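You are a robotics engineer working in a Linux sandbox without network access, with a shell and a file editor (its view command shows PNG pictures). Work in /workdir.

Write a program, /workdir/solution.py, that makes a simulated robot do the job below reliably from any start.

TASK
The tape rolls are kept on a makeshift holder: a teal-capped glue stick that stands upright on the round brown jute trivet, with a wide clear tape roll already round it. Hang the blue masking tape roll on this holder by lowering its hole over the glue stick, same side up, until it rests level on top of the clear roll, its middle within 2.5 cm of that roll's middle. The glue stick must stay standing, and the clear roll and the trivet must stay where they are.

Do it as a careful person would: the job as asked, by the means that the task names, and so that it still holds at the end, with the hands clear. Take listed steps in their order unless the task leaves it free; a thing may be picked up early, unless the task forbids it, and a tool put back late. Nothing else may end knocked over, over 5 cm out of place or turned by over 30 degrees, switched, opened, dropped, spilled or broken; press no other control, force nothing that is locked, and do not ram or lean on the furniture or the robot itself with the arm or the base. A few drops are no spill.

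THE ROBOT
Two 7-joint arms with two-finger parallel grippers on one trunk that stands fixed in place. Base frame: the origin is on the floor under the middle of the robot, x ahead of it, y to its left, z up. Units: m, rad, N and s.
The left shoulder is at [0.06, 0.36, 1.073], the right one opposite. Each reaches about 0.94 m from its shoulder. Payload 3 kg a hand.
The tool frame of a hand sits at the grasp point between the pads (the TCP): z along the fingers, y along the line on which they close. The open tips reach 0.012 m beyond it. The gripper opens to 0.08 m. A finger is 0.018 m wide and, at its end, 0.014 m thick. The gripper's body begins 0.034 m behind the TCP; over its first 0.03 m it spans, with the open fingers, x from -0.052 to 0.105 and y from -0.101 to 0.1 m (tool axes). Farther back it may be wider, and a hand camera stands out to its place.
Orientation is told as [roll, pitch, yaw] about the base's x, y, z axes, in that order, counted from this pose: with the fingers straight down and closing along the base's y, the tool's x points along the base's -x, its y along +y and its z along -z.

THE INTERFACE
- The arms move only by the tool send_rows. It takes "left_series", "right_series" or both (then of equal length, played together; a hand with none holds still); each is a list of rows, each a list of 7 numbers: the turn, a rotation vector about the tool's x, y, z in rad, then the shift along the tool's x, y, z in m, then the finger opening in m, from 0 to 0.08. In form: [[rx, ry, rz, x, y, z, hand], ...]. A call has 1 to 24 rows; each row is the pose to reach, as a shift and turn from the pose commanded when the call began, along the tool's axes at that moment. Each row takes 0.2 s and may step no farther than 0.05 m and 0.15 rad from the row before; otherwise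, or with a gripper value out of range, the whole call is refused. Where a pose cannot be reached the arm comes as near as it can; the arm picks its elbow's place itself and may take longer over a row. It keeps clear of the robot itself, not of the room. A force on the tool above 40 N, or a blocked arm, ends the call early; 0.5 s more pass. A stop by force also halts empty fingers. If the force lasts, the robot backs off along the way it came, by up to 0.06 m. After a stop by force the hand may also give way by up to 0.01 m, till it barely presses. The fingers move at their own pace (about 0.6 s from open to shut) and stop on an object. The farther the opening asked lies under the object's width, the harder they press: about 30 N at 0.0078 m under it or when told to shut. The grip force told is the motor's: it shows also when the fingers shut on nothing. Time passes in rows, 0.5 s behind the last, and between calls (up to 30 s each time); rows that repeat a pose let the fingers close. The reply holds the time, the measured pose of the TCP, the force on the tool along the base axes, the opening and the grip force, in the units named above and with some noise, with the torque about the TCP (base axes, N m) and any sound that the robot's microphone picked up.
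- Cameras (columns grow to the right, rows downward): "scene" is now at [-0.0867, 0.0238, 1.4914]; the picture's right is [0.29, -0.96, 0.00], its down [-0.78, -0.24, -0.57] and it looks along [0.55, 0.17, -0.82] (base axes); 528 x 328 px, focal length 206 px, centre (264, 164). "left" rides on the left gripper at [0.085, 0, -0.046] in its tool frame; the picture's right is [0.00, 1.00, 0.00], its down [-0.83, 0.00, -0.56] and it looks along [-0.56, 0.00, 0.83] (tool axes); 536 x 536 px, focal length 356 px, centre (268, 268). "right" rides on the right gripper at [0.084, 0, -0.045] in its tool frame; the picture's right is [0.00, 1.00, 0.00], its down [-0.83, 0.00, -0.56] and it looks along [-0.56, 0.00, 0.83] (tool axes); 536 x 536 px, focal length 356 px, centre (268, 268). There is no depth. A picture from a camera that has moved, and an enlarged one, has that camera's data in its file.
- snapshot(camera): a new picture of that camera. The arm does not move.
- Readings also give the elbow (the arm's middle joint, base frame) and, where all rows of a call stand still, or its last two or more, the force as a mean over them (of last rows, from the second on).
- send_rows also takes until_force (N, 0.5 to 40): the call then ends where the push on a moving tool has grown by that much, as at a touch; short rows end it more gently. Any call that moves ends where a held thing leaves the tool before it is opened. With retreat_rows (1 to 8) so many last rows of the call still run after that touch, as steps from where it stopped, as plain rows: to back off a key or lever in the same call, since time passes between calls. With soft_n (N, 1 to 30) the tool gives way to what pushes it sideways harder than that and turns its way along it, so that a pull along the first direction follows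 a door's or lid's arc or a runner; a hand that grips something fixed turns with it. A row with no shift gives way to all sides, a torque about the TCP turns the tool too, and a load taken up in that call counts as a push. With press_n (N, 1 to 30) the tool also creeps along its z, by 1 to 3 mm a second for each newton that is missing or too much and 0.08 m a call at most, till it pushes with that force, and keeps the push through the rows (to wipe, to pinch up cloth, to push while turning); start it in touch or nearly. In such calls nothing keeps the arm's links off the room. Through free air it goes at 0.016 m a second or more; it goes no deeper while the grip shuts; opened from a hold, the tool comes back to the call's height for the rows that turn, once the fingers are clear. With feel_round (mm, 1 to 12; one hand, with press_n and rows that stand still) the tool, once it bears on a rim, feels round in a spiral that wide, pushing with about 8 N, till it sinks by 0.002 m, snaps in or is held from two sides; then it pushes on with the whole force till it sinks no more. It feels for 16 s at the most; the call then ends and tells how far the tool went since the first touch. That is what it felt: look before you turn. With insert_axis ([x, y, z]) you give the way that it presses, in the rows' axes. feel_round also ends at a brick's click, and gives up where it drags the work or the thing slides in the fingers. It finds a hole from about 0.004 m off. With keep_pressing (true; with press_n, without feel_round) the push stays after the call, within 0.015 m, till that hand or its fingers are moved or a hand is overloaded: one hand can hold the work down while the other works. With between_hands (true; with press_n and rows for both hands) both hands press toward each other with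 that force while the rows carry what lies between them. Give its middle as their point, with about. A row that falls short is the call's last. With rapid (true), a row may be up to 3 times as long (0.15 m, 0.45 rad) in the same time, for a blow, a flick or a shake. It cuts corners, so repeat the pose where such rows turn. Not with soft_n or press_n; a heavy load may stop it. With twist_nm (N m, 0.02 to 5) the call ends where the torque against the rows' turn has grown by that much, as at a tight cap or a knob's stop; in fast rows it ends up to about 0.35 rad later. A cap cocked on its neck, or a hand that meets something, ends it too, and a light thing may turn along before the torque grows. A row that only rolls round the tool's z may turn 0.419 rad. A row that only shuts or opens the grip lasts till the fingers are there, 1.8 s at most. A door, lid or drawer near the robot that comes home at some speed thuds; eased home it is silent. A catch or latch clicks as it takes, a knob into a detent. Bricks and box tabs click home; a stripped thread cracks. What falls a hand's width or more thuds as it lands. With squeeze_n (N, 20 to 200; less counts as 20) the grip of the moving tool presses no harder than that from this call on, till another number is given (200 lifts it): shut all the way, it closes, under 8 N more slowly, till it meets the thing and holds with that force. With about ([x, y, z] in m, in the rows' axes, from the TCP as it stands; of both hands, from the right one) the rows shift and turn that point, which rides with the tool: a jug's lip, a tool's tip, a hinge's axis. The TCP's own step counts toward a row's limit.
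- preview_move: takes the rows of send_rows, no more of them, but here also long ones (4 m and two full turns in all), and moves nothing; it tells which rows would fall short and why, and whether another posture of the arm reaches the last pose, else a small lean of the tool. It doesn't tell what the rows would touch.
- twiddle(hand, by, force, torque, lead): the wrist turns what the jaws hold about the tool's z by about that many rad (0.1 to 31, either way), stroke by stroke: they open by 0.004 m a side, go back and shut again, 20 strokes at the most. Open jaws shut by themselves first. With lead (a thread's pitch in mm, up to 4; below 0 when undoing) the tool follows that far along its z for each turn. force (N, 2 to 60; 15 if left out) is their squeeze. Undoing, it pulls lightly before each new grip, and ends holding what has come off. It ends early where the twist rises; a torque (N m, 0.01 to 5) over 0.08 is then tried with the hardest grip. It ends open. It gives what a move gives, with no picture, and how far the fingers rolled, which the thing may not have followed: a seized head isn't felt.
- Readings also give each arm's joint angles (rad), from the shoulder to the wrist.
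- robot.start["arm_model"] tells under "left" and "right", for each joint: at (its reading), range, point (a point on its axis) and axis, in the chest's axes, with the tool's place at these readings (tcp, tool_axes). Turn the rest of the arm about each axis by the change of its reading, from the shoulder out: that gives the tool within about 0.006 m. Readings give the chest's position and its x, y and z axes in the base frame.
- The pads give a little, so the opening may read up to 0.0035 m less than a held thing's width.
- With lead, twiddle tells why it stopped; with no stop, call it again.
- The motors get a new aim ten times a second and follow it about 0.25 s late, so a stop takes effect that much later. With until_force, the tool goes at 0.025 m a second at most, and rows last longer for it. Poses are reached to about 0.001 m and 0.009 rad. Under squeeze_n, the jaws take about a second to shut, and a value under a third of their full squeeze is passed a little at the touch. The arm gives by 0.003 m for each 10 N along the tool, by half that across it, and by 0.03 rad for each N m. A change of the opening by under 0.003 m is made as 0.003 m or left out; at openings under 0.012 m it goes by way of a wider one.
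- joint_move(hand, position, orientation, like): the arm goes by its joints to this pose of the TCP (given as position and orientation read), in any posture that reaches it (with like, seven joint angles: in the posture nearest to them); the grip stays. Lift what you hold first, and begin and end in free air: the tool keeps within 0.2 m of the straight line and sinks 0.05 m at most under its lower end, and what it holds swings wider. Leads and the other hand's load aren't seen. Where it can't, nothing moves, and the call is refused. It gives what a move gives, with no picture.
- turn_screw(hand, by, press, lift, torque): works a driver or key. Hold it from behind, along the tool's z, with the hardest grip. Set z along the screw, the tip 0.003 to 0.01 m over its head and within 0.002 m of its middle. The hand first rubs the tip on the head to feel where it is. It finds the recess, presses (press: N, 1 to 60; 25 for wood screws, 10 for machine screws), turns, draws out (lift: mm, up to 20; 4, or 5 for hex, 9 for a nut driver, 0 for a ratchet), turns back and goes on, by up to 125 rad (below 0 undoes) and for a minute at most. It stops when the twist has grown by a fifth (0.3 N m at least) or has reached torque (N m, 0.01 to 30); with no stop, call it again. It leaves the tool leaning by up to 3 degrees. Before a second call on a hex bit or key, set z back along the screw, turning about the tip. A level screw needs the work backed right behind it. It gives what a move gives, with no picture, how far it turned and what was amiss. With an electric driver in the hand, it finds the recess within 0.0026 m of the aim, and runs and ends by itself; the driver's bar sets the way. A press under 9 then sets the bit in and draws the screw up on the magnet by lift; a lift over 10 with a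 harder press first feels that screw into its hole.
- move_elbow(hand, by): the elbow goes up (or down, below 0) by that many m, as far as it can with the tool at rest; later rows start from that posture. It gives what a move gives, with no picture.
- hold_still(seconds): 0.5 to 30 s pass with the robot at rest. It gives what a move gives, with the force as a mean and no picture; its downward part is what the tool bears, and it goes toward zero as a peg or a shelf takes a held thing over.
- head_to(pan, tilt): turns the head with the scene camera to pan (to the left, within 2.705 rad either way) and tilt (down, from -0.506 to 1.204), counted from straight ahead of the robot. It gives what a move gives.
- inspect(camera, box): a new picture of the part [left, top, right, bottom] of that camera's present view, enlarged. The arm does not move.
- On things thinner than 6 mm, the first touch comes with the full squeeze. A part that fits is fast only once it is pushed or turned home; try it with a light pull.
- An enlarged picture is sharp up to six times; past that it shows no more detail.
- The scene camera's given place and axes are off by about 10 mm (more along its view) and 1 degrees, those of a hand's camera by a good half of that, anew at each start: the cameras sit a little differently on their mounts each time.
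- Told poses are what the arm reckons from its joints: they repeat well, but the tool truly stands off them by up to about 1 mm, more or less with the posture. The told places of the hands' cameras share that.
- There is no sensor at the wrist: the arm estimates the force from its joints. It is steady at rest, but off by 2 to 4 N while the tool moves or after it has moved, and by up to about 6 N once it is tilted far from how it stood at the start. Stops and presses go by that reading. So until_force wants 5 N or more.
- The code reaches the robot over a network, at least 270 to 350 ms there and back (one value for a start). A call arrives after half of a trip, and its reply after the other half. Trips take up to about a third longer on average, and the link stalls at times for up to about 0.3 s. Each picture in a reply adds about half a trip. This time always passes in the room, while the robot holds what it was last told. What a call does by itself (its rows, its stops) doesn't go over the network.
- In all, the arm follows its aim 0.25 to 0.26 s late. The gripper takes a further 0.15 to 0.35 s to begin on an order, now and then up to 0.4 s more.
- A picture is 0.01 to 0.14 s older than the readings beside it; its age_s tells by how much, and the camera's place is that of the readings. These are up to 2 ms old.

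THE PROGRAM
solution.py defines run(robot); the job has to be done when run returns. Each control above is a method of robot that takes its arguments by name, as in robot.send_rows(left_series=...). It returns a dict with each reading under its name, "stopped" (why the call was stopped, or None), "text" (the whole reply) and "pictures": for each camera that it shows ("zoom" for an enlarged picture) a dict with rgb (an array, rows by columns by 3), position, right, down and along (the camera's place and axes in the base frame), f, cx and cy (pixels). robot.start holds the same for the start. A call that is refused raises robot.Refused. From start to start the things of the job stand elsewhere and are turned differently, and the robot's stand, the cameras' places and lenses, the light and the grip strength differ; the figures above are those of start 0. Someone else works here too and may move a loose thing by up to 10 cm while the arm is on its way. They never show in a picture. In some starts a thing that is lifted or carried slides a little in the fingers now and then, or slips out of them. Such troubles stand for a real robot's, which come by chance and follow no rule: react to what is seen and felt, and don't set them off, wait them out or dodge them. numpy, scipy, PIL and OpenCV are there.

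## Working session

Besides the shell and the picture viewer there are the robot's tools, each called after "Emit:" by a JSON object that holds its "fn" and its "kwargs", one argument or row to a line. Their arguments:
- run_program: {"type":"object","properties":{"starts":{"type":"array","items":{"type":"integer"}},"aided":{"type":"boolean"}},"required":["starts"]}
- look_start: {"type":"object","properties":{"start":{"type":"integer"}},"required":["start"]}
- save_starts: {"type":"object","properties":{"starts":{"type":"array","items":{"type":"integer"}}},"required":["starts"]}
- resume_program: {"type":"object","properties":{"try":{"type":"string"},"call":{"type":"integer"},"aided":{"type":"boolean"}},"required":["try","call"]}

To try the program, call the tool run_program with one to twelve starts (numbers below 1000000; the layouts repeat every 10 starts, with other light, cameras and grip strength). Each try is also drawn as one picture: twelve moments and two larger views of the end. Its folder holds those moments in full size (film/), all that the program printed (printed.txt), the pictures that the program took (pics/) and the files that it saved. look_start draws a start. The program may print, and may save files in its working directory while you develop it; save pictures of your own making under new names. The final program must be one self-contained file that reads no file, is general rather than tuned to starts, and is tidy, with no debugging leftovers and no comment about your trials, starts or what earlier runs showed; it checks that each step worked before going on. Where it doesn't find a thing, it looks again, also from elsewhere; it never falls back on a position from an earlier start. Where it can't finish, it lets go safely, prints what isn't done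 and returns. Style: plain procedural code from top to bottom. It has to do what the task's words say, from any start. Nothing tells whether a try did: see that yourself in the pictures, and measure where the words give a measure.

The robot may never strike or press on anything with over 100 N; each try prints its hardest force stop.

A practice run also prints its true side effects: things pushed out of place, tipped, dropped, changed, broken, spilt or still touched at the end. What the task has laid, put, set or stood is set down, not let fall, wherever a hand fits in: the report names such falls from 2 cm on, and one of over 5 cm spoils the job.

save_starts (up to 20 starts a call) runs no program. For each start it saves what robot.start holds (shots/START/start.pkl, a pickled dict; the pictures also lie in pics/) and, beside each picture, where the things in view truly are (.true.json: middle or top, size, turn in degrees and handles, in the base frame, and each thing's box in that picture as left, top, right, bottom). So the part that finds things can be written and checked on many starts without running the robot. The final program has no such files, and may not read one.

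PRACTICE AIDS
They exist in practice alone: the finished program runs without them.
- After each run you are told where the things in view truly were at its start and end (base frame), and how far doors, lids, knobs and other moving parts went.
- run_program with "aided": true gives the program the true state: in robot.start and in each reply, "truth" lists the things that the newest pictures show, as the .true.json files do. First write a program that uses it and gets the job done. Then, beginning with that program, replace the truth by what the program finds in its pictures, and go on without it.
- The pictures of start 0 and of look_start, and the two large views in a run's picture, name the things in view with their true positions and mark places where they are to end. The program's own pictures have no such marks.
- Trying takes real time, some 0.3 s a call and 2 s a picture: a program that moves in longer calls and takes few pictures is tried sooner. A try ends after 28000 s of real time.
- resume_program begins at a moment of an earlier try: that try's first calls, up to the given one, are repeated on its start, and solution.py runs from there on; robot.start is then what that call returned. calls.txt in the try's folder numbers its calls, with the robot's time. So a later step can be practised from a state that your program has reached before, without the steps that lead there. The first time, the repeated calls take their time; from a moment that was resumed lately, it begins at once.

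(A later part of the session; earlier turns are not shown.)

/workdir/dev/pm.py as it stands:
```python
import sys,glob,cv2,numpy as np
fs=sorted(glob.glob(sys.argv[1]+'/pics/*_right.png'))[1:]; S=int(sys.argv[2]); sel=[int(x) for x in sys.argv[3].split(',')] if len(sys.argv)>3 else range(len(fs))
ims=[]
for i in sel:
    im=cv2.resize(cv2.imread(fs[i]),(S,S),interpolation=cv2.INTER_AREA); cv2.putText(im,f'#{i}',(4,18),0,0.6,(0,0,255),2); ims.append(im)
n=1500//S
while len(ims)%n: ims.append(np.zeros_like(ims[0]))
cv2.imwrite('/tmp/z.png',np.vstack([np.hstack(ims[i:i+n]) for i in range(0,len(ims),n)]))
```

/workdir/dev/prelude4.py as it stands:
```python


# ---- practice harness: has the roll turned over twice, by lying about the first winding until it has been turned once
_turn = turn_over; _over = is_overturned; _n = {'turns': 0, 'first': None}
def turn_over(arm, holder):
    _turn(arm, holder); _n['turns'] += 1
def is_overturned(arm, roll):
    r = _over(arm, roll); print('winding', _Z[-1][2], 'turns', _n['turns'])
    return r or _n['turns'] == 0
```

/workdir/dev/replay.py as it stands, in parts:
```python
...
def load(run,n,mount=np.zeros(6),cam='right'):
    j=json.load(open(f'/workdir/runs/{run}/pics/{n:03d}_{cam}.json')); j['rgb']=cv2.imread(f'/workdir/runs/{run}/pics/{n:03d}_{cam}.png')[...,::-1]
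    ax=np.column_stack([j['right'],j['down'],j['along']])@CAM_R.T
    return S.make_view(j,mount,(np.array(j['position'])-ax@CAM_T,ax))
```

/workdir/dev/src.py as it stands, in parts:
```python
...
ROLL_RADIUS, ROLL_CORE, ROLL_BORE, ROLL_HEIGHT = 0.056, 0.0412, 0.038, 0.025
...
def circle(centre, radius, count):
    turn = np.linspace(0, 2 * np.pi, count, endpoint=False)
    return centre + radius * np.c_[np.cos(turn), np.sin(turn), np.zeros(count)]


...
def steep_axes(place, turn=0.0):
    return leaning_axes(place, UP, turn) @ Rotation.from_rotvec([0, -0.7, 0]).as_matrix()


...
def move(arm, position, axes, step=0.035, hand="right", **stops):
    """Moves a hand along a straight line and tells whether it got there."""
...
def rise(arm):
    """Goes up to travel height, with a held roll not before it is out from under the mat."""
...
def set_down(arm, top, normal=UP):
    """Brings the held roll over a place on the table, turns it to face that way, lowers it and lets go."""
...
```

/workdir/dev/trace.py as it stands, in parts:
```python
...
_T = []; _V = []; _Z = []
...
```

Emit:
{"fn": "resume_program", "kwargs": {
  "try": "017_start13",
  "call": 45,
  "aided": true
}}

```text
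start 13: the program ran to its end; ended at 265 s after 82 calls; force stops 0; side effects: masking tape tipped; masking tape is still touched; picture: runs/024_start13/film.png
truly, at the start (base frame, m): masking tape middle [0.769, -0.158, 0.772], turned -131.0 degrees; wide tape roll middle [0.73, 0.05, 0.79], turned -90.0 degrees; glue stick cap middle [0.73, 0.05, 0.849], turned -90.0 degrees; glue stick middle [0.73, 0.05, 0.808], turned -90.0 degrees; round jute trivet middle [0.73, 0.05, 0.763], turned -90.0 degrees; pen stand with a star middle [0.909, 0.292, 0.802], turned -114.0 degrees
truly, at the end (base frame, m): masking tape middle [0.728, -0.23, 0.946], turned -178.0 degrees; wide tape roll middle [0.73, 0.05, 0.79], turned -90.0 degrees; white tape liner middle [0.935, -0.343, 0.832], its own corners [[0.941, -0.319, 0.831], [0.899, -0.392, 0.829], [0.918, -0.377, 0.831], [0.977, -0.305, 0.838]], 100% lying open; white tape liner middle [0.971, -0.31, 0.835], its own corners [[0.941, -0.272, 0.835], [0.991, -0.351, 0.83], [1.0, -0.346, 0.834], [0.964, -0.285, 0.84]], 100% lying open; white tape liner middle [0.988, -0.344, 0.831], its own corners [[0.984, -0.336, 0.831], [0.966, -0.362, 0.831], [1.015, -0.342, 0.832], [1.016, -0.332, 0.83]], 100% lying open; glue stick cap middle [0.73, 0.05, 0.849], turned -90.0 degrees; bead middle [0.987, -0.372, 0.835], turned -140.0 degrees; bead middle [0.983, -0.38, 0.835], turned -140.0 degrees; bead middle [0.999, -0.363, 0.835], turned -140.0 degrees; bead middle [0.995, -0.37, 0.835], turned -140.0 degrees; bead middle [1.01, -0.354, 0.835], turned -140.0 degrees; bead box lid middle [1.006, -0.381, 0.857], turned to -0.0 degrees (shut 0.0, open 150.0); bead middle [1.007, -0.361, 0.835],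 turned -140.0 degrees; glue stick middle [0.73, 0.05, 0.808], turned -90.0 degrees; clear bead box middle [1.006, -0.381, 0.842], turned -140.0 degrees; bead middle [1.019, -0.365, 0.835], turned -140.0 degrees
truly, parts that move: bead box lid turns from 0 (shut) to 150 (open) degrees: -0 at the start, -0 to -0 on the way, -0 at the end
0.684 -0.288 [-0.76, 0.55, 0.83, 2.1, -2.13, 0.33, -1.27] True True [-0.7, 0.83, 0.76, 2.03, -2.45, 0.49, -1.09] 3.0
0.6 -0.25 [-0.72, 0.33, 0.84, 2.31, -2.35, 0.27, -0.92] True True [-0.67, 0.67, 0.78, 2.28, -2.6, 0.53, -0.85] 3.0
0.52 -0.15 [-1.9, -0.3, 2.37, 2.74, -0.02, -0.57, -2.83] True True [-0.68, 0.71, 0.96, 2.43, -2.64, 0.64, -0.93] 13.2
0.5 -0.3 [-1.66, 0.55, 1.61, 2.7, -2.36, 0.52, -1.14] True True [-1.24, 0.8, 1.11, 2.64, -2.69, 0.76, -1.02] 3.0
0.56 -0.05 [-0.52, 0.53, 1.01, 2.24, -2.22, 0.39, -1.21] True True [-0.42, 0.85, 0.89, 2.18, -2.51, 0.59, -1.1] 3.0
0.66 -0.15 [-0.43, 0.52, 0.71, 2.06, -2.12, 0.29, -1.23] True True [-0.39, 0.8, 0.69, 1.99, -2.44, 0.44, -1.05] 3.1
0.62 -0.35 [-0.71, 0.3, 0.65, 2.27, -2.36, 0.23, -0.87] True True [-0.71, 0.62, 0.66, 2.23, -2.61, 0.47, -0.76] 3.0
0.55 -0.22 [-0.18, 0.14, 0.39, 2.39, -2.63, 0.19, -0.49] True True [-0.2, 0.44, 0.43, 2.37, -2.77, 0.46, -0.43] 3.1
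0.64 -0.2 [-0.83, 0.61, 1.05, 2.21, -2.17, 0.44, -1.31] True True [-0.73, 0.91, 0.92, 2.14, -2.48, 0.6, -1.18] 3.0
standing 1 0.66 -0.22 [-0.71, 0.55, 0.88, 2.15, -2.15, 0.36, -1.25] True [-1.23, 1.11, 1.33, 2.31, -0.48, 0.08, -1.88] 5.5
standing -1 0.66 -0.22 [-0.87, 0.67, 1.06, 2.17, -2.14, 0.47, -1.37] True [-0.41, 0.47, 0.95, 2.08, -1.6, 1.33, -3.06] 5.6
standing 1 0.66 -0.12 [-0.5, 0.61, 0.84, 2.05, -2.09, 0.35, -1.35] True [-1.0, 1.13, 1.31, 2.21, -0.49, 0.11, -1.85] 5.4
standing -1 0.66 -0.12 [-0.64, 0.72, 1.01, 2.07, -2.1, 0.46, -1.44] True [-0.19, 0.54, 0.89, 1.97, -1.62, 1.35, -3.1] 5.6
standing 1 0.76 -0.22 [-0.44, 0.7, 0.64, 1.81, -1.88, 0.3, -1.53] True [-1.0, 1.17, 1.27, 1.96, -0.38, 0.19, -1.94] 5.7
standing -1 0.76 -0.22 [-0.57, 0.77, 0.8, 1.83, -1.9, 0.38, -1.59] True [-0.18, 0.67, 0.71, 1.7, -1.61, 1.32, -3.19] 5.8
```

```bash
cd /workdir && python3 - <<'E'
import pickle,numpy as np,cv2
ims=[]
for k in (8,3):
    s=pickle.load(open(f'shots/{k}/start.pkl','rb')); p=s['pictures']['scene']
    im=cv2.resize(p['rgb'][...,::-1].copy(),None,fx=2,fy=2,interpolation=cv2.INTER_CUBIC)
    A=np.column_stack([p['right'],p['down'],p['along']])
    for x in (0.4,0.5,0.6,0.7):
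        for y in (-0.4,-0.2,0,0.2):
            l=(np.array([x,y,0.76])-p['position'])@A; u=2*(np.array([p['cx'],p['cy']])+p['f']*l[:2]/l[2])
            cv2.circle(im,tuple(u.astype(int).tolist()),3,(0,0,255),-1); cv2.putText(im,f'{x},{y}',tuple((u+3).astype(int).tolist()),0,0.35,(0,0,255))
    ims.append(im[100:560,300:1056])
cv2.imwrite('/tmp/z.png',np.vstack(ims))
E
```

```text
(no output)
```

View /tmp/z.png

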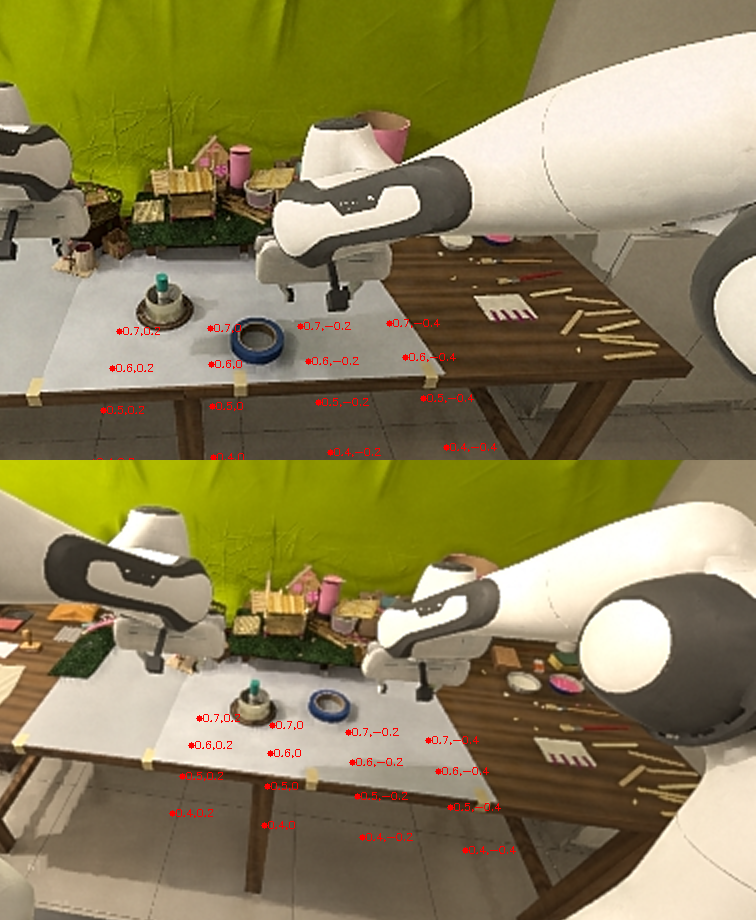

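```bash
cd /workdir && cat > dev/prelude6.py <<'E'


# ---- practice harness: lays the roll near the table's front edge first
_real = run; _put = put_on_holder; _n = {'puts': 0}
def put_on_holder(arm, holder):
    _n['puts'] += 1
    if _n['puts'] > 1: return _put(arm, holder)
    top = np.r_[holder["trivet"][:2] + _n['k'], holder["table"] + ROLL_HEIGHT]
    print('laid', set_down(arm, top), top.round(3))
    rise(arm); move(arm, top + [0, 0, 0.3], steep_axes(top, 0.3))
    _T.append('===== laid')
    return False
def run(robot):
    p = robot.start['right_position']
    table = {(0.6352,-0.2861,0.9612): (-0.16, -0.22), (0.5198,-0.1992,0.9746): (-0.15, -0.36), (0.5295,-0.2956,1.0096): (-0.16, -0.12),
             (0.5233,-0.1776,1.0252): (-0.165, -0.29), (0.6069,-0.233,1.0619): (-0.12, -0.33)}
    _n['k'] = table[min(table, key=lambda q: np.linalg.norm(np.array(q) - p))]; print('case', _n['k'])
    _real(robot)
E
cat dev/src.py dev/trace.py dev/prelude6.py > solution.py
```

```text
(no output)
```

Emit:
{"fn": "run_program", "kwargs": {
  "starts": [3,6,7,8,9],
  "aided": true
}}

```text
start 3: the program ran to its end; ended at 100 s after 65 calls; force stops 0; side effects: none; picture: runs/025_start3/film.png
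truly, at the start (base frame, m): masking tape middle [0.769, -0.158, 0.772], turned -131.0 degrees; wide tape roll middle [0.73, 0.05, 0.79], turned -90.0 degrees; white tape liner middle [0.935, -0.343, 0.832], its own corners [[0.941, -0.319, 0.831], [0.899, -0.392, 0.829], [0.918, -0.377, 0.831], [0.977, -0.305, 0.838]], 100% lying open; glue stick cap middle [0.73, 0.05, 0.849], turned -90.0 degrees; white tape liner middle [0.971, -0.31, 0.835], its own corners [[0.941, -0.272, 0.835], [0.991, -0.351, 0.83], [1.0, -0.346, 0.834], [0.964, -0.285, 0.84]], 100% lying open; glue stick middle [0.73, 0.05, 0.808], turned -90.0 degrees; white tape liner middle [0.987, -0.268, 0.839], its own corners [[0.986, -0.234, 0.838], [0.97, -0.296, 0.837], [0.992, -0.279, 0.838], [0.992, -0.232, 0.838]], 100% lying open; white tape liner middle [0.988, -0.344, 0.831], its own corners [[0.984, -0.336, 0.831], [0.966, -0.362, 0.831], [1.015, -0.342, 0.832], [1.016, -0.332, 0.83]], 100% lying open; craft stick middle [0.995, -0.291, 0.831], turned -40.0 degrees; bead middle [0.987, -0.387, 0.835], turned -140.0 degrees; craft stick middle [1.002, -0.241, 0.838], turned -81.0 degrees; craft stick middle [1.005, -0.252, 0.84], turned -168.0 degrees; bead box lid middle [1.006, -0.381, 0.857], turned to -0.0 degrees (shut 0.0, open 150.0); round jute trivet middle [0.73, 0.05, 0.763], turned -90.0 degrees; bead middle [1.01, -0.354, 0.835], turned -140.0 degrees; clear bead box middle [1.006, -0.381, 0.842], turned -140.0 degrees
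truly, at the end (base frame, m): masking tape middle [0.73, 0.04, 0.825], turned -117.0 degrees; wide tape roll middle [0.73, 0.05, 0.79], turned -90.0 degrees; glue stick cap middle [0.73, 0.05, 0.849], turned -90.0 degrees; glue stick middle [0.73, 0.05, 0.808], turned -90.0 degrees; round jute trivet middle [0.73, 0.05, 0.763], turned -90.0 degrees; wood chip middle [0.91, -0.07, 0.838], turned -115.0 degrees; wood chip middle [1.0, -0.11, 0.838], turned -15.0 degrees; green turf mat middle [1.028, -0.037, 0.833], turned -90.0 degrees; striped stick panel middle [1.045, -0.012, 0.93], turned -86.0 degrees; craft stick middle [1.01, -0.164, 0.842], turned -132.0 degrees; stick house frame middle [1.045, -0.012, 0.915], turned -86.0 degrees; craft stick middle [1.035, -0.138, 0.838], turned -131.0 degrees
truly, parts that move: bead box lid turns from 0 (shut) to 150 (open) degrees: -0 at the start, -0 to -0 on the way, -0 at the end
case (-0.16, -0.22)
laid True [ 0.57  -0.171  0.785]
Done: the blue roll rests level on the clear roll, round the standing glue stick.

start 6: the program ran to its end; ended at 108 s after 77 calls; force stops 0; side effects: none; picture: runs/025_start6/film.png
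truly, at the start (base frame, m): masking tape middle [0.704, -0.073, 0.772], turned -116.0 degrees; wide tape roll middle [0.73, 0.15, 0.79], turned -90.0 degrees; glue stick cap middle [0.73, 0.15, 0.849], turned -90.0 degrees; glue stick middle [0.73, 0.15, 0.808], turned -90.0 degrees; round jute trivet middle [0.73, 0.15, 0.763], turned -90.0 degrees; white tape liner middle [0.935, -0.243, 0.832], its own corners [[0.941, -0.219, 0.831], [0.899, -0.292, 0.829], [0.918, -0.277, 0.831], [0.977, -0.205, 0.838]], 100% lying open
truly, at the end (base frame, m): masking tape middle [0.731, 0.141, 0.825], turned -104.0 degrees; wide tape roll middle [0.73, 0.15, 0.79], turned -90.0 degrees; glue stick cap middle [0.73, 0.15, 0.849], turned -90.0 degrees; glue stick middle [0.73, 0.15, 0.808], turned -90.0 degrees; wood chip middle [0.91, 0.03, 0.838], turned -115.0 degrees; round jute trivet middle [0.73, 0.15, 0.763], turned -90.0 degrees; white tape liner middle [0.987, -0.168, 0.839], its own corners [[0.986, -0.134, 0.838], [0.97, -0.196, 0.837], [0.992, -0.179, 0.838], [0.992, -0.132, 0.838]], 100% lying open; white tape liner middle [0.971, -0.21, 0.835], its own corners [[0.941, -0.172, 0.835], [0.991, -0.251, 0.83], [1.0, -0.246, 0.834], [0.965, -0.185, 0.84]], 100% lying open; craft stick middle [1.01, -0.064, 0.842], turned -132.0 degrees; craft stick middle [1.002, -0.141, 0.838], turned -81.0 degrees; craft stick middle [1.005, -0.152, 0.84], turned -168.0 degrees; craft stick middle [0.995, -0.191, 0.831], turned -40.0 degrees; craft stick middle [1.018, -0.143, 0.837], turned -81.0 degrees; half stick middle [1.027, -0.122, 0.841], turned -124.0 degrees; craft stick middle [1.018, -0.163, 0.837], turned -137.0 degrees; magenta ribbon middle [1.025, -0.155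, 0.84], its own corners [[1.014, -0.151, 0.844], [1.01, -0.205, 0.833], [1.021, -0.203, 0.832], [1.054, -0.114, 0.837]], 100% lying open
truly, parts that move: bead box lid turns from 0 (shut) to 150 (open) degrees: -0 at the start, -0 to -0 on the way, -0 at the end
case (-0.15, -0.36)
laid False [ 0.582 -0.211  0.786]
Done: the blue roll rests level on the clear roll, round the standing glue stick.

start 7: the program ran to its end; ended at 96 s after 65 calls; force stops 0; side effects: none; picture: runs/025_start7/film.png
truly, at the start (base frame, m): masking tape middle [0.78, -0.127, 0.772], turned 169.0 degrees; wide tape roll middle [0.73, 0.1, 0.79], turned -90.0 degrees; glue stick cap middle [0.73, 0.1, 0.849], turned -90.0 degrees; glue stick middle [0.73, 0.1, 0.808], turned -90.0 degrees; round jute trivet middle [0.73, 0.1, 0.763], turned -90.0 degrees; white tape liner middle [0.935, -0.293, 0.832], its own corners [[0.941, -0.269, 0.831], [0.899, -0.341, 0.829], [0.918, -0.327, 0.831], [0.977, -0.255, 0.838]], 100% lying open
truly, at the end (base frame, m): masking tape middle [0.731, 0.092, 0.825], turned -173.0 degrees; wide tape roll middle [0.73, 0.1, 0.79], turned -90.0 degrees; glue stick cap middle [0.73, 0.1, 0.849], turned -90.0 degrees; glue stick middle [0.73, 0.1, 0.808], turned -90.0 degrees; round jute trivet middle [0.73, 0.1, 0.763], turned -90.0 degrees; wood chip middle [0.91, -0.02, 0.838], turned -115.0 degrees; craft stick middle [1.01, -0.114, 0.842], turned -132.0 degrees; white tape liner middle [0.987, -0.218, 0.839], its own corners [[0.986, -0.183, 0.838], [0.97, -0.246, 0.837], [0.992, -0.229, 0.838], [0.992, -0.182, 0.838]], 100% lying open; green turf mat middle [1.028, 0.013, 0.833], turned -90.0 degrees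; craft stick middle [1.002, -0.191, 0.838], turned -81.0 degrees; striped stick panel middle [1.045, 0.038, 0.93], turned -85.0 degrees; craft stick middle [1.035, -0.088, 0.838], turned -131.0 degrees; stick house frame middle [1.045, 0.038, 0.915], turned -85.0 degrees; craft stick middle [1.018, -0.193, 0.837], turned -81.0 degrees; half stick middle [1.027, -0.172, 0.841], turned -124.0 degrees
case (-0.16, -0.12)
laid True [ 0.572 -0.019  0.786]
Done: the blue roll rests level on the clear roll, round the standing glue stick.

start 8: the program ran to its end; ended at 90 s after 63 calls; force stops 0; side effects: none; picture: runs/025_start8/film.png
truly, at the start (base frame, m): masking tape middle [0.667, -0.102, 0.772], turned -82.0 degrees; wide tape roll middle [0.78, 0.1, 0.79], turned -90.0 degrees; glue stick cap middle [0.78, 0.1, 0.849], turned -90.0 degrees; glue stick middle [0.78, 0.1, 0.808], turned -90.0 degrees; round jute trivet middle [0.78, 0.1, 0.763], turned -90.0 degrees; pen stand with a star middle [0.959, 0.342, 0.802], turned -114.0 degrees
truly, at the end (base frame, m): masking tape middle [0.781, 0.092, 0.825], turned -71.0 degrees; wide tape roll middle [0.78, 0.1, 0.79], turned -90.0 degrees; glue stick cap middle [0.78, 0.1, 0.849], turned -90.0 degrees; glue stick middle [0.78, 0.1, 0.808], turned -90.0 degrees; round jute trivet middle [0.78, 0.1, 0.763], turned -90.0 degrees; wood chip middle [0.96, -0.02, 0.838], turned -115.0 degrees
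case (-0.165, -0.29)
laid True [ 0.615 -0.189  0.786]
Done: the blue roll rests level on the clear roll, round the standing glue stick.

start 9: the program ran to its end; ended at 95 s after 65 calls; force stops 0; side effects: none; picture: runs/025_start9/film.png
truly, at the start (base frame, m): masking tape middle [0.784, -0.121, 0.772], turned 108.0 degrees; wide tape roll middle [0.73, 0.1, 0.79], turned -90.0 degrees; glue stick cap middle [0.73, 0.1, 0.849], turned -90.0 degrees; glue stick middle [0.73, 0.1, 0.808], turned -90.0 degrees; round jute trivet middle [0.73, 0.1, 0.763], turned -90.0 degrees; white tape liner middle [0.935, -0.293, 0.832], its own corners [[0.941, -0.269, 0.831], [0.899, -0.341, 0.829], [0.918, -0.327, 0.831], [0.977, -0.255, 0.838]], 100% lying open; pen stand with a star middle [0.909, 0.342, 0.802], turned -114.0 degrees; white tape liner middle [0.971, -0.259, 0.835], its own corners [[0.941, -0.222, 0.835], [0.991, -0.301, 0.83], [1.0, -0.296, 0.834], [0.965, -0.235, 0.84]], 100% lying open; white tape liner middle [0.987, -0.218, 0.839], its own corners [[0.986, -0.183, 0.838], [0.97, -0.246, 0.837], [0.992, -0.229, 0.838], [0.992, -0.182, 0.838]], 100% lying open; white tape liner middle [0.988, -0.294, 0.831], its own corners [[0.985, -0.286, 0.831], [0.966, -0.312, 0.831], [1.015, -0.292, 0.832], [1.017, -0.281, 0.83]], 100% lying open
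truly, at the end (base frame, m): masking tape middle [0.732, 0.091, 0.825], turned 119.0 degrees; wide tape roll middle [0.73, 0.1, 0.79], turned -90.0 degrees; glue stick cap middle [0.73, 0.1, 0.849], turned -90.0 degrees; glue stick middle [0.73, 0.1, 0.808], turned -90.0 degrees; round jute trivet middle [0.73, 0.1, 0.763], turned -90.0 degrees; wood chip middle [0.91, -0.02, 0.838], turned -115.0 degrees; craft stick middle [1.01, -0.114, 0.842], turned -132.0 degrees; green turf mat middle [1.028, 0.013, 0.833], turned -90.0 degrees; craft stick middle [1.002, -0.191, 0.838], turned -81.0 degrees; striped stick panel middle [1.045, 0.038, 0.93], turned -85.0 degrees; stick house frame middle [1.045, 0.038, 0.915], turned -85.0 degrees
case (-0.12, -0.33)
laid True [ 0.613 -0.23   0.788]
Done: the blue roll rests level on the clear roll, round the standing glue stick.
```

```bash
cd /workdir && for s in 3 6 7 8 9; do echo == $s; grep -E "False|None" runs/025_start$s/trace.txt | grep -v "^grip\|is_overturned\|hangs_well\|see_standing" | cut -c1-240; echo "swings: $(grep -c 'goal \[.*, 1.0[01][0-9]*\] ' runs/025_start$s/trace.txt)"; done; grep -A45 "===== laid" runs/025_start6/trace.txt | cut -c1-200
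```

```text
== 3
see_roll -> None
see_roll -> None
see_roll -> None
see_roll -> None
see_roll -> None
move -> False goal [0.5776, -0.2168, 0.7646] t=44.0 at [0.5767, -0.2165, 0.7795] w=0.0173 F=[-1.1, -0.5, 2.5] q=[-0.25, 0.56, 0.46, 2.25, -2.86, 0.44, -0.47] stopped in row 9 (right hand): the force on the tool changed by as much as was ask
see_roll -> None
see_roll -> None
see_roll -> None
see_roll -> None
move -> False goal [0.7443, -0.0034, 0.8271] t=89.3 at [0.7448, -0.003, 0.833] w=0.0175 F=[0.2, 1.3, 0.2] q=[-0.09, 1.02, 0.61, 1.5, -1.92, 0.28, -1.67] stopped in row 7 (right hand): the force on the tool changed by as much as was asked; t
swings: 3
== 6
see_holder -> None
see_holder -> None
see_roll -> None
see_roll -> None
see_roll -> None
see_roll -> None
see_roll -> None
move -> False goal [0.5857, -0.2566, 0.9106] t=41.5 at [0.5949, -0.2472, 0.9108] w=0.0 F=[-2.4, -1.0, 4.5] q=[-0.66, 0.34, 0.79, 2.24, -2.79, 0.12, -0.65] stopped in row 6 (right hand): the held thing left the tool; the commanded pose is no
set_down -> False
move -> False goal [0.624, -0.2173, 0.9106] t=65.9 at [0.6248, -0.2164, 0.8436] w=0.0 F=[-1.8, -1.5, 5.5] q=[-0.72, 0.68, 0.88, 2.2, -2.48, 0.42, -1.1] stopped in row 4 (right hand): the held thing left the tool; the commanded pose is now t
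pick_up -> False
move -> False goal [0.7513, 0.1001, 0.8283] t=96.8 at [0.7517, 0.0994, 0.8331] w=0.0176 F=[-1.0, -2.5, 5.0] q=[0.05, 1.22, 0.73, 1.24, -1.73, 0.37, -1.99] stopped in row 7 (right hand): the force on the tool changed by as much as was asked;
swings: 3
== 7
see_roll -> None
see_roll -> None
see_roll -> None
see_roll -> None
move -> False goal [0.589, -0.0618, 0.7657] t=43.1 at [0.5896, -0.0626, 0.7793] w=0.0171 F=[-1.7, 1.7, 0.7] q=[0.08, 0.69, 0.38, 1.99, -2.76, 0.3, -0.57] stopped in row 10 (right hand): the force on the tool changed by as much as was asked;
see_roll -> None
see_roll -> None
see_roll -> None
see_roll -> None
see_roll -> None
move -> False goal [0.7485, 0.0493, 0.8289] t=85.3 at [0.7486, 0.0494, 0.8333] w=0.0171 F=[-2.2, 0.3, 1.4] q=[0.1, 1.05, 0.47, 1.37, -1.69, 0.22, -1.8] stopped in row 7 (right hand): the force on the tool changed by as much as was asked; th
swings: 2
== 8
see_roll -> None
see_roll -> None
see_roll -> None
move -> False goal [0.6219, -0.2347, 0.7667] t=40.5 at [0.6222, -0.2349, 0.7812] w=0.019 F=[-0.2, 0.6, 0.9] q=[-0.34, 0.65, 0.49, 2.12, -2.78, 0.39, -0.61] stopped in row 9 (right hand): the force on the tool changed by as much as was asked
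move -> False goal [0.7982, 0.0499, 0.8291] t=78.8 at [0.7985, 0.0499, 0.8361] w=0.019 F=[0.6, 0.0, -0.6] q=[0.05, 1.22, 0.62, 1.16, -1.66, 0.32, -2.01] stopped in row 7 (right hand): the force on the tool changed by as much as was asked; t
swings: 2
== 9
see_roll -> None
see_roll -> None
see_roll -> None
see_roll -> None
move -> False goal [0.6152, -0.2768, 0.7683] t=41.3 at [0.6154, -0.2773, 0.7819] w=0.0188 F=[-0.4, -3.8, -1.1] q=[-0.52, 0.66, 0.58, 2.17, -2.77, 0.4, -0.66] stopped in row 10 (right hand): the force on the tool changed by as much as was as
see_roll -> None
see_roll -> None
see_roll -> None
see_roll -> None
see_roll -> None
see_roll -> None
move -> False goal [0.7501, 0.0487, 0.8302] t=83.9 at [0.7506, 0.0482, 0.8346] w=0.0191 F=[-0.7, -0.6, -1.3] q=[-0.02, 1.11, 0.65, 1.38, -1.78, 0.31, -1.84] stopped in row 7 (right hand): the force on the tool changed by as much as was aske
swings: 4
===== laid
move -> True goal [0.6262, 0.0683, 0.9346] t=47.9 at [0.6262, 0.0678, 0.9335] w=0.0 F=[-2.4, -0.7, 3.2] q=[-0.22, 0.77, 0.92, 1.87, -1.88, 0.44, -1.67] 
look ->  #9
cap_in_place -> True[0.7303, 0.1493, 0.8646]
move -> True goal [0.6322, -0.1101, 0.9157] t=50.5 at [0.6318, -0.1097, 0.9159] w=0.0 F=[-1.1, -1.5, 4.0] q=[-0.56, 0.58, 0.92, 2.13, -2.12, 0.36, -1.31] 
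look ->  #10
see_mat -> inf
see_roll -> ([0.6168, -0.1704, 0.7855] [-0.0091, 0.0096, 0.9999])
move -> True goal [0.541, -0.2001, 0.9155] t=52.8 at [0.5412, -0.2004, 0.9152] w=0.0 F=[-1.5, -1.1, 3.7] q=[-0.91, 0.25, 1.13, 2.44, -2.44, 0.28, -0.83] 
look ->  #11
see_mat -> inf
see_roll -> ([0.6167, -0.1704, 0.7856] [0.0007, 0.0089, 1.0])
look ->  #12
see_winding -> 1.0000
is_overturned -> False
hangs_well -> False
move -> True goal [0.6238, -0.2169, 0.9106] t=56.0 at [0.6227, -0.2161, 0.9107] w=0.0 F=[-1.6, -1.4, 3.8] q=[-0.75, 0.47, 0.91, 2.22, -2.3, 0.26, -1.16] 
go_over -> True
choose_grasp -> ([0.6238, -0.2169, 0.8264] [0.6238, -0.2169, 0.7811]  0.0400)
move -> True goal [0.6238, -0.2169, 0.9106] t=57.9 at [0.6238, -0.2176, 0.9111] w=0.04 F=[-1.2, -0.9, 3.6] q=[-0.76, 0.48, 0.92, 2.22, -2.32, 0.28, -1.14] 
go_over -> True
move -> True goal [0.6238, -0.2169, 0.8264] t=59.6 at [0.6234, -0.2171, 0.8257] w=0.04 F=[-1.9, -1.9, 4.3] q=[-0.7, 0.72, 0.86, 2.19, -2.52, 0.44, -1.07] 
look ->  #13
see_roll -> ([0.6159, -0.1702, 0.7851] [-0.0015, 0.0034, 1.0])
move -> True goal [0.6238, -0.2169, 0.7811] t=62.8 at [0.624, -0.2174, 0.7806] w=0.04 F=[-2.0, -2.0, 3.7] q=[-0.67, 0.84, 0.82, 2.15, -2.61, 0.51, -1.07] 
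grip -> None goal 0.0000 t=64.5 at [0.624, -0.2173, 0.7809] w=0.018 F=[-2.3, -2.1, 3.5] q=[-0.68, 0.85, 0.82, 2.15, -2.62, 0.52, -1.06] 
move -> False goal [0.624, -0.2173, 0.9106] t=65.9 at [0.6248, -0.2164, 0.8436] w=0.0 F=[-1.8, -1.5, 5.5] q=[-0.72, 0.68, 0.88, 2.2, -2.48, 0.42, -1.1] stopped in row 4 (right hand): the held thing le
pick_up -> False
move -> True goal [0.6248, -0.2164, 0.9106] t=67.5 at [0.6252, -0.217, 0.9097] w=0.0 F=[-2.4, -2.1, 1.3] q=[-0.74, 0.47, 0.9, 2.22, -2.31, 0.28, -1.15] 
move -> True goal [0.6266, 0.0684, 0.9346] t=70.2 at [0.6259, 0.0691, 0.9342] w=0.0 F=[-1.2, -1.8, 2.9] q=[-0.19, 0.75, 0.88, 1.86, -1.87, 0.42, -1.64] 
look ->  #14
cap_in_place -> True[0.7306, 0.1496, 0.8646]
move -> True goal [0.5409, -0.2001, 0.9156] t=73.4 at [0.5403, -0.2014, 0.9155] w=0.0 F=[-3.1, -1.2, 2.4] q=[-0.89, 0.24, 1.11, 2.44, -2.46, 0.26, -0.81] 
look ->  #15
see_mat -> inf
see_roll -> ([0.6174, -0.1742, 0.7857] [-0.0, 0.0074, 1.0])
look ->  #16
see_winding -> 1.0000
is_overturned -> False
hangs_well -> False
move -> True goal [0.6242, -0.2208, 0.9106] t=76.6 at [0.6249, -0.2198, 0.9105] w=0.0 F=[-2.3, -0.8, 5.1] q=[-0.72, 0.45, 0.87, 2.21, -2.32, 0.25, -1.12] 
go_over -> True
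choose_grasp -> ([0.6242, -0.2208, 0.8265] [0.6242, -0.2208, 0.7812]  0.0400)
move -> True goal [0.6242, -0.2208, 0.9106] t=78.5 at [0.6239, -0.221, 0.9114] w=0.04 F=[-2.7, -0.3, 5.1] q=[-0.73, 0.45, 0.88, 2.22, -2.34, 0.26, -1.09] 
go_over -> True
move -> True goal [0.6242, -0.2208, 0.8265] t=80.2 at [0.6231, -0.2208, 0.8267] w=0.04 F=[-1.9, -0.1, 4.7] q=[-0.7, 0.71, 0.84, 2.19, -2.53, 0.43, -1.06] 
```

```bash
cd /workdir && head -24 runs/025_start6/trace.txt | cut -c1-200; python3 dev/pm.py runs/025_start6 480 0,1,2
```

```text
move -> True goal [0.48, 0.42, 1.08] t=1.7 at [0.5199, -0.1994, 0.9745] w=0.0799 F=[-0.2, 0.0, -0.2] q=[0.26, -0.05, 0.08, 2.4, 0.0, 0.79, 0.33] 
move -> True goal [0.64, -0.06, 1.02] t=9.8 at [0.6407, -0.0602, 1.0198] w=0.0799 F=[-0.8, -0.6, 2.8] q=[0.22, 0.24, 0.14, 2.12, -1.32, 0.03, -1.84] 
look ->  #0
see_holder -> None
move -> True goal [0.64, -0.26, 1.04] t=12.5 at [0.6384, -0.2596, 1.0404] w=0.0799 F=[-0.8, 0.0, 4.0] q=[0.05, 0.03, -0.03, 2.32, -1.39, -0.01, -1.76] 
look ->  #1
see_holder -> None
move -> True goal [0.62, 0.12, 1.04] t=16.1 at [0.6228, 0.1197, 1.0385] w=0.0799 F=[-0.7, -1.4, 2.9] q=[0.31, 0.44, 0.36, 1.84, -1.02, 0.19, -2.18] 
look ->  #2
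see_holder -> {cap=[0.734, 0.1475, 0.8498] rim=[0.7347, 0.1469, 0.7988] trivet=[0.7351, 0.1467, 0.7488] table=0.7458}
move -> True goal [0.6299, 0.0671, 0.9198] t=18.6 at [0.6304, 0.0666, 0.9203] w=0.0799 F=[-1.4, -1.2, 4.1] q=[0.52, 0.58, 0.01, 1.77, -1.79, 0.02, -1.34] 
look ->  #3
see_mount -> [-0.0035, -0.002, -0.0137, 0.0001, -0.0001, -0.0005]
see_holder -> {cap=[0.7299, 0.1492, 0.8646] rim=[0.731, 0.1496, 0.8136] trivet=[0.7316, 0.1495, 0.7636] table=0.7606}
move -> True goal [0.64, -0.06, 1.02] t=21.5 at [0.6387, -0.0592, 1.0196] w=0.0799 F=[-1.5, -0.4, 3.7] q=[0.35, 0.23, 0.0, 2.13, -1.25, 0.01, -1.88] 
look ->  #4
see_roll -> None
see_roll -> None
see_roll -> ([0.7086, -0.0949, 0.7321] [-0.0155, 0.9933, -0.1146])
see_roll -> ([0.7269, -0.0915, 0.7196] [-0.7011, 0.6904, -0.1783])
see_roll -> ([0.7273, -0.0762, 0.737] [-0.9877, -0.0457, -0.1497])
see_roll -> None
see_roll -> None
see_roll -> None
```

View /tmp/z.png

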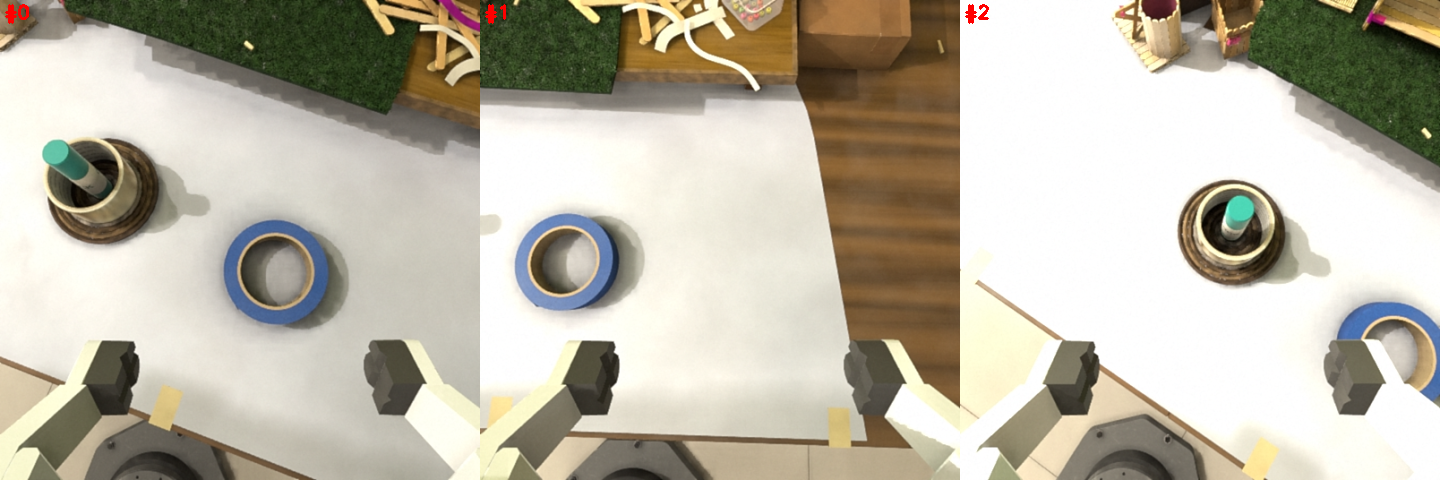

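```bash
cd /workdir && cat dev/src.py dev/trace.py dev/prelude4.py > solution.py
```

```text
(no output)
```

Emit:
{"fn": "run_program", "kwargs": {
  "starts": [3,7,8,2,5],
  "aided": true
}}

```text
start 3: the program ran to its end; ended at 108 s after 72 calls; force stops 0; side effects: none; picture: runs/026_start3/film.png
truly, at the start (base frame, m): masking tape middle [0.769, -0.158, 0.772], turned -131.0 degrees; wide tape roll middle [0.73, 0.05, 0.79], turned -90.0 degrees; white tape liner middle [0.935, -0.343, 0.832], its own corners [[0.941, -0.319, 0.831], [0.899, -0.392, 0.829], [0.918, -0.377, 0.831], [0.977, -0.305, 0.838]], 100% lying open; glue stick cap middle [0.73, 0.05, 0.849], turned -90.0 degrees; white tape liner middle [0.971, -0.31, 0.835], its own corners [[0.941, -0.272, 0.835], [0.991, -0.351, 0.83], [1.0, -0.346, 0.834], [0.964, -0.285, 0.84]], 100% lying open; glue stick middle [0.73, 0.05, 0.808], turned -90.0 degrees; white tape liner middle [0.987, -0.268, 0.839], its own corners [[0.986, -0.234, 0.838], [0.97, -0.296, 0.837], [0.992, -0.279, 0.838], [0.992, -0.232, 0.838]], 100% lying open; white tape liner middle [0.988, -0.344, 0.831], its own corners [[0.984, -0.336, 0.831], [0.966, -0.362, 0.831], [1.015, -0.342, 0.832], [1.016, -0.332, 0.83]], 100% lying open; craft stick middle [0.995, -0.291, 0.831], turned -40.0 degrees; bead middle [0.987, -0.387, 0.835], turned -140.0 degrees; craft stick middle [1.002, -0.241, 0.838], turned -81.0 degrees; craft stick middle [1.005, -0.252, 0.84], turned -168.0 degrees; bead box lid middle [1.006, -0.381, 0.857], turned to -0.0 degrees (shut 0.0, open 150.0); round jute trivet middle [0.73, 0.05, 0.763], turned -90.0 degrees; bead middle [1.01, -0.354, 0.835], turned -140.0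 degrees; clear bead box middle [1.006, -0.381, 0.842], turned -140.0 degrees
truly, at the end (base frame, m): masking tape middle [0.729, 0.041, 0.825], turned -55.0 degrees; wide tape roll middle [0.73, 0.05, 0.79], turned -90.0 degrees; glue stick cap middle [0.73, 0.05, 0.849], turned -90.0 degrees; glue stick middle [0.73, 0.05, 0.808], turned -90.0 degrees; round jute trivet middle [0.73, 0.05, 0.763], turned -90.0 degrees; wood chip middle [0.91, -0.07, 0.838], turned -115.0 degrees; wood chip middle [1.0, -0.11, 0.838], turned -15.0 degrees; green turf mat middle [1.028, -0.037, 0.833], turned -90.0 degrees; striped stick panel middle [1.045, -0.012, 0.93], turned -86.0 degrees; craft stick middle [1.01, -0.164, 0.842], turned -132.0 degrees; stick house frame middle [1.045, -0.012, 0.915], turned -86.0 degrees; craft stick middle [1.035, -0.138, 0.838], turned -131.0 degrees
truly, parts that move: bead box lid turns from 0 (shut) to 150 (open) degrees: -0 at the start, -0 to -0 on the way, -0 at the end
winding 1.0 turns 0
winding 1.0 turns 1
winding 1.0 turns 1
Done: the blue roll rests level on the clear roll, round the standing glue stick.

start 7: the program ran to its end; ended at 164 s after 97 calls; force stops 0; side effects: none; picture: runs/026_start7/film.png
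truly, at the start (base frame, m): masking tape middle [0.78, -0.127, 0.772], turned 169.0 degrees; wide tape roll middle [0.73, 0.1, 0.79], turned -90.0 degrees; glue stick cap middle [0.73, 0.1, 0.849], turned -90.0 degrees; glue stick middle [0.73, 0.1, 0.808], turned -90.0 degrees; round jute trivet middle [0.73, 0.1, 0.763], turned -90.0 degrees; white tape liner middle [0.935, -0.293, 0.832], its own corners [[0.941, -0.269, 0.831], [0.899, -0.341, 0.829], [0.918, -0.327, 0.831], [0.977, -0.255, 0.838]], 100% lying open
truly, at the end (base frame, m): masking tape middle [0.73, 0.092, 0.825], turned 109.0 degrees; wide tape roll middle [0.73, 0.1, 0.79], turned -90.0 degrees; glue stick cap middle [0.73, 0.1, 0.849], turned -90.0 degrees; glue stick middle [0.73, 0.1, 0.808], turned -90.0 degrees; round jute trivet middle [0.73, 0.1, 0.763], turned -90.0 degrees; wood chip middle [0.91, -0.02, 0.838], turned -115.0 degrees; craft stick middle [1.01, -0.114, 0.842], turned -132.0 degrees; white tape liner middle [0.987, -0.218, 0.839], its own corners [[0.986, -0.183, 0.838], [0.97, -0.246, 0.837], [0.992, -0.229, 0.838], [0.992, -0.182, 0.838]], 100% lying open; green turf mat middle [1.028, 0.013, 0.833], turned -90.0 degrees; craft stick middle [1.002, -0.191, 0.838], turned -81.0 degrees; striped stick panel middle [1.045, 0.038, 0.93], turned -85.0 degrees; craft stick middle [1.035, -0.088, 0.838], turned -131.0 degrees; stick house frame middle [1.045, 0.038, 0.915], turned -85.0 degrees; craft stick middle [1.018, -0.193, 0.837], turned -81.0 degrees; half stick middle [1.027, -0.172, 0.841], turned -124.0 degrees
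truly, parts that move: bead box lid turns from 0 (shut) to 150 (open) degrees: -0 at the start, -0 to -0 on the way, -0 at the end
winding 1.0 turns 0
winding 1.0 turns 1
winding 1.0 turns 1
Done: the blue roll rests level on the clear roll, round the standing glue stick.

start 8: the program ran to its end; ended at 243 s after 155 calls; force stops 0; side effects: none; picture: runs/026_start8/film.png
truly, at the start (base frame, m): masking tape middle [0.667, -0.102, 0.772], turned -82.0 degrees; wide tape roll middle [0.78, 0.1, 0.79], turned -90.0 degrees; glue stick cap middle [0.78, 0.1, 0.849], turned -90.0 degrees; glue stick middle [0.78, 0.1, 0.808], turned -90.0 degrees; round jute trivet middle [0.78, 0.1, 0.763], turned -90.0 degrees; pen stand with a star middle [0.959, 0.342, 0.802], turned -114.0 degrees
truly, at the end (base frame, m): masking tape middle [0.781, 0.092, 0.825], turned -21.0 degrees; wide tape roll middle [0.78, 0.1, 0.79], turned -90.0 degrees; glue stick cap middle [0.78, 0.1, 0.849], turned -90.0 degrees; glue stick middle [0.78, 0.1, 0.808], turned -90.0 degrees; round jute trivet middle [0.78, 0.1, 0.763], turned -90.0 degrees; wood chip middle [0.96, -0.02, 0.838], turned -115.0 degrees
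winding 1.0 turns 0
winding 0 turns 1
winding -1.0 turns 1
winding 1.0 turns 2
winding 1.0 turns 2
Done: the blue roll rests level on the clear roll, round the standing glue stick.

start 2: the program ran to its end; ended at 158 s after 106 calls; force stops 0; side effects: none; picture: runs/026_start2/film.png
truly, at the start (base frame, m): masking tape middle [0.802, -0.114, 0.772], turned 129.0 degrees; wide tape roll middle [0.78, 0.1, 0.79], turned -90.0 degrees; glue stick cap middle [0.78, 0.1, 0.849], turned -90.0 degrees; glue stick middle [0.78, 0.1, 0.808], turned -90.0 degrees; round jute trivet middle [0.78, 0.1, 0.763], turned -90.0 degrees; white tape liner middle [0.985, -0.293, 0.832], its own corners [[0.991, -0.269, 0.831], [0.949, -0.342, 0.829], [0.968, -0.327, 0.831], [1.027, -0.255, 0.838]], 100% lying open; pen stand with a star middle [0.959, 0.342, 0.802], turned -114.0 degrees; white tape liner middle [1.021, -0.26, 0.835], its own corners [[0.991, -0.222, 0.835], [1.041, -0.301, 0.83], [1.05, -0.296, 0.834], [1.015, -0.235, 0.84]], 100% lying open; wood chip middle [0.96, -0.02, 0.838], turned -115.0 degrees; white tape liner middle [1.037, -0.218, 0.839], its own corners [[1.036, -0.184, 0.838], [1.02, -0.246, 0.837], [1.042, -0.229, 0.838], [1.042, -0.182, 0.838]], 100% lying open
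truly, at the end (base frame, m): masking tape middle [0.778, 0.091, 0.825], turned 5.0 degrees; wide tape roll middle [0.78, 0.1, 0.79], turned -90.0 degrees; glue stick cap middle [0.78, 0.1, 0.849], turned -90.0 degrees; glue stick middle [0.78, 0.1, 0.808], turned -90.0 degrees; round jute trivet middle [0.78, 0.1, 0.763], turned -90.0 degrees; wood chip middle [0.96, -0.02, 0.838], turned -115.0 degrees
winding 1.0 turns 0
winding 1.0 turns 0
winding 1.0 turns 0
winding 1.0 turns 1
winding 1.0 turns 1
Done: the blue roll rests level on the clear roll, round the standing glue stick.

start 5: the program ran to its end; ended at 212 s after 129 calls; force stops 0; side effects: none; picture: runs/026_start5/film.png
truly, at the start (base frame, m): masking tape middle [0.717, -0.14, 0.772], turned 138.0 degrees; wide tape roll middle [0.78, 0.1, 0.79], turned -90.0 degrees; glue stick cap middle [0.78, 0.1, 0.849], turned -90.0 degrees; glue stick middle [0.78, 0.1, 0.808], turned -90.0 degrees; round jute trivet middle [0.78, 0.1, 0.763], turned -90.0 degrees; pen stand with a star middle [0.959, 0.342, 0.802], turned -114.0 degrees
truly, at the end (base frame, m): masking tape middle [0.781, 0.092, 0.825], turned -177.0 degrees; wide tape roll middle [0.78, 0.1, 0.79], turned -90.0 degrees; glue stick cap middle [0.78, 0.1, 0.849], turned -90.0 degrees; glue stick middle [0.78, 0.1, 0.808], turned -90.0 degrees; round jute trivet middle [0.78, 0.1, 0.763], turned -90.0 degrees; wood chip middle [0.96, -0.02, 0.838], turned -115.0 degrees
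winding 1.0 turns 0
winding -1.0 turns 1
winding 1.0 turns 2
winding 1.0 turns 2
Done: the blue roll rests level on the clear roll, round the standing glue stick.
```

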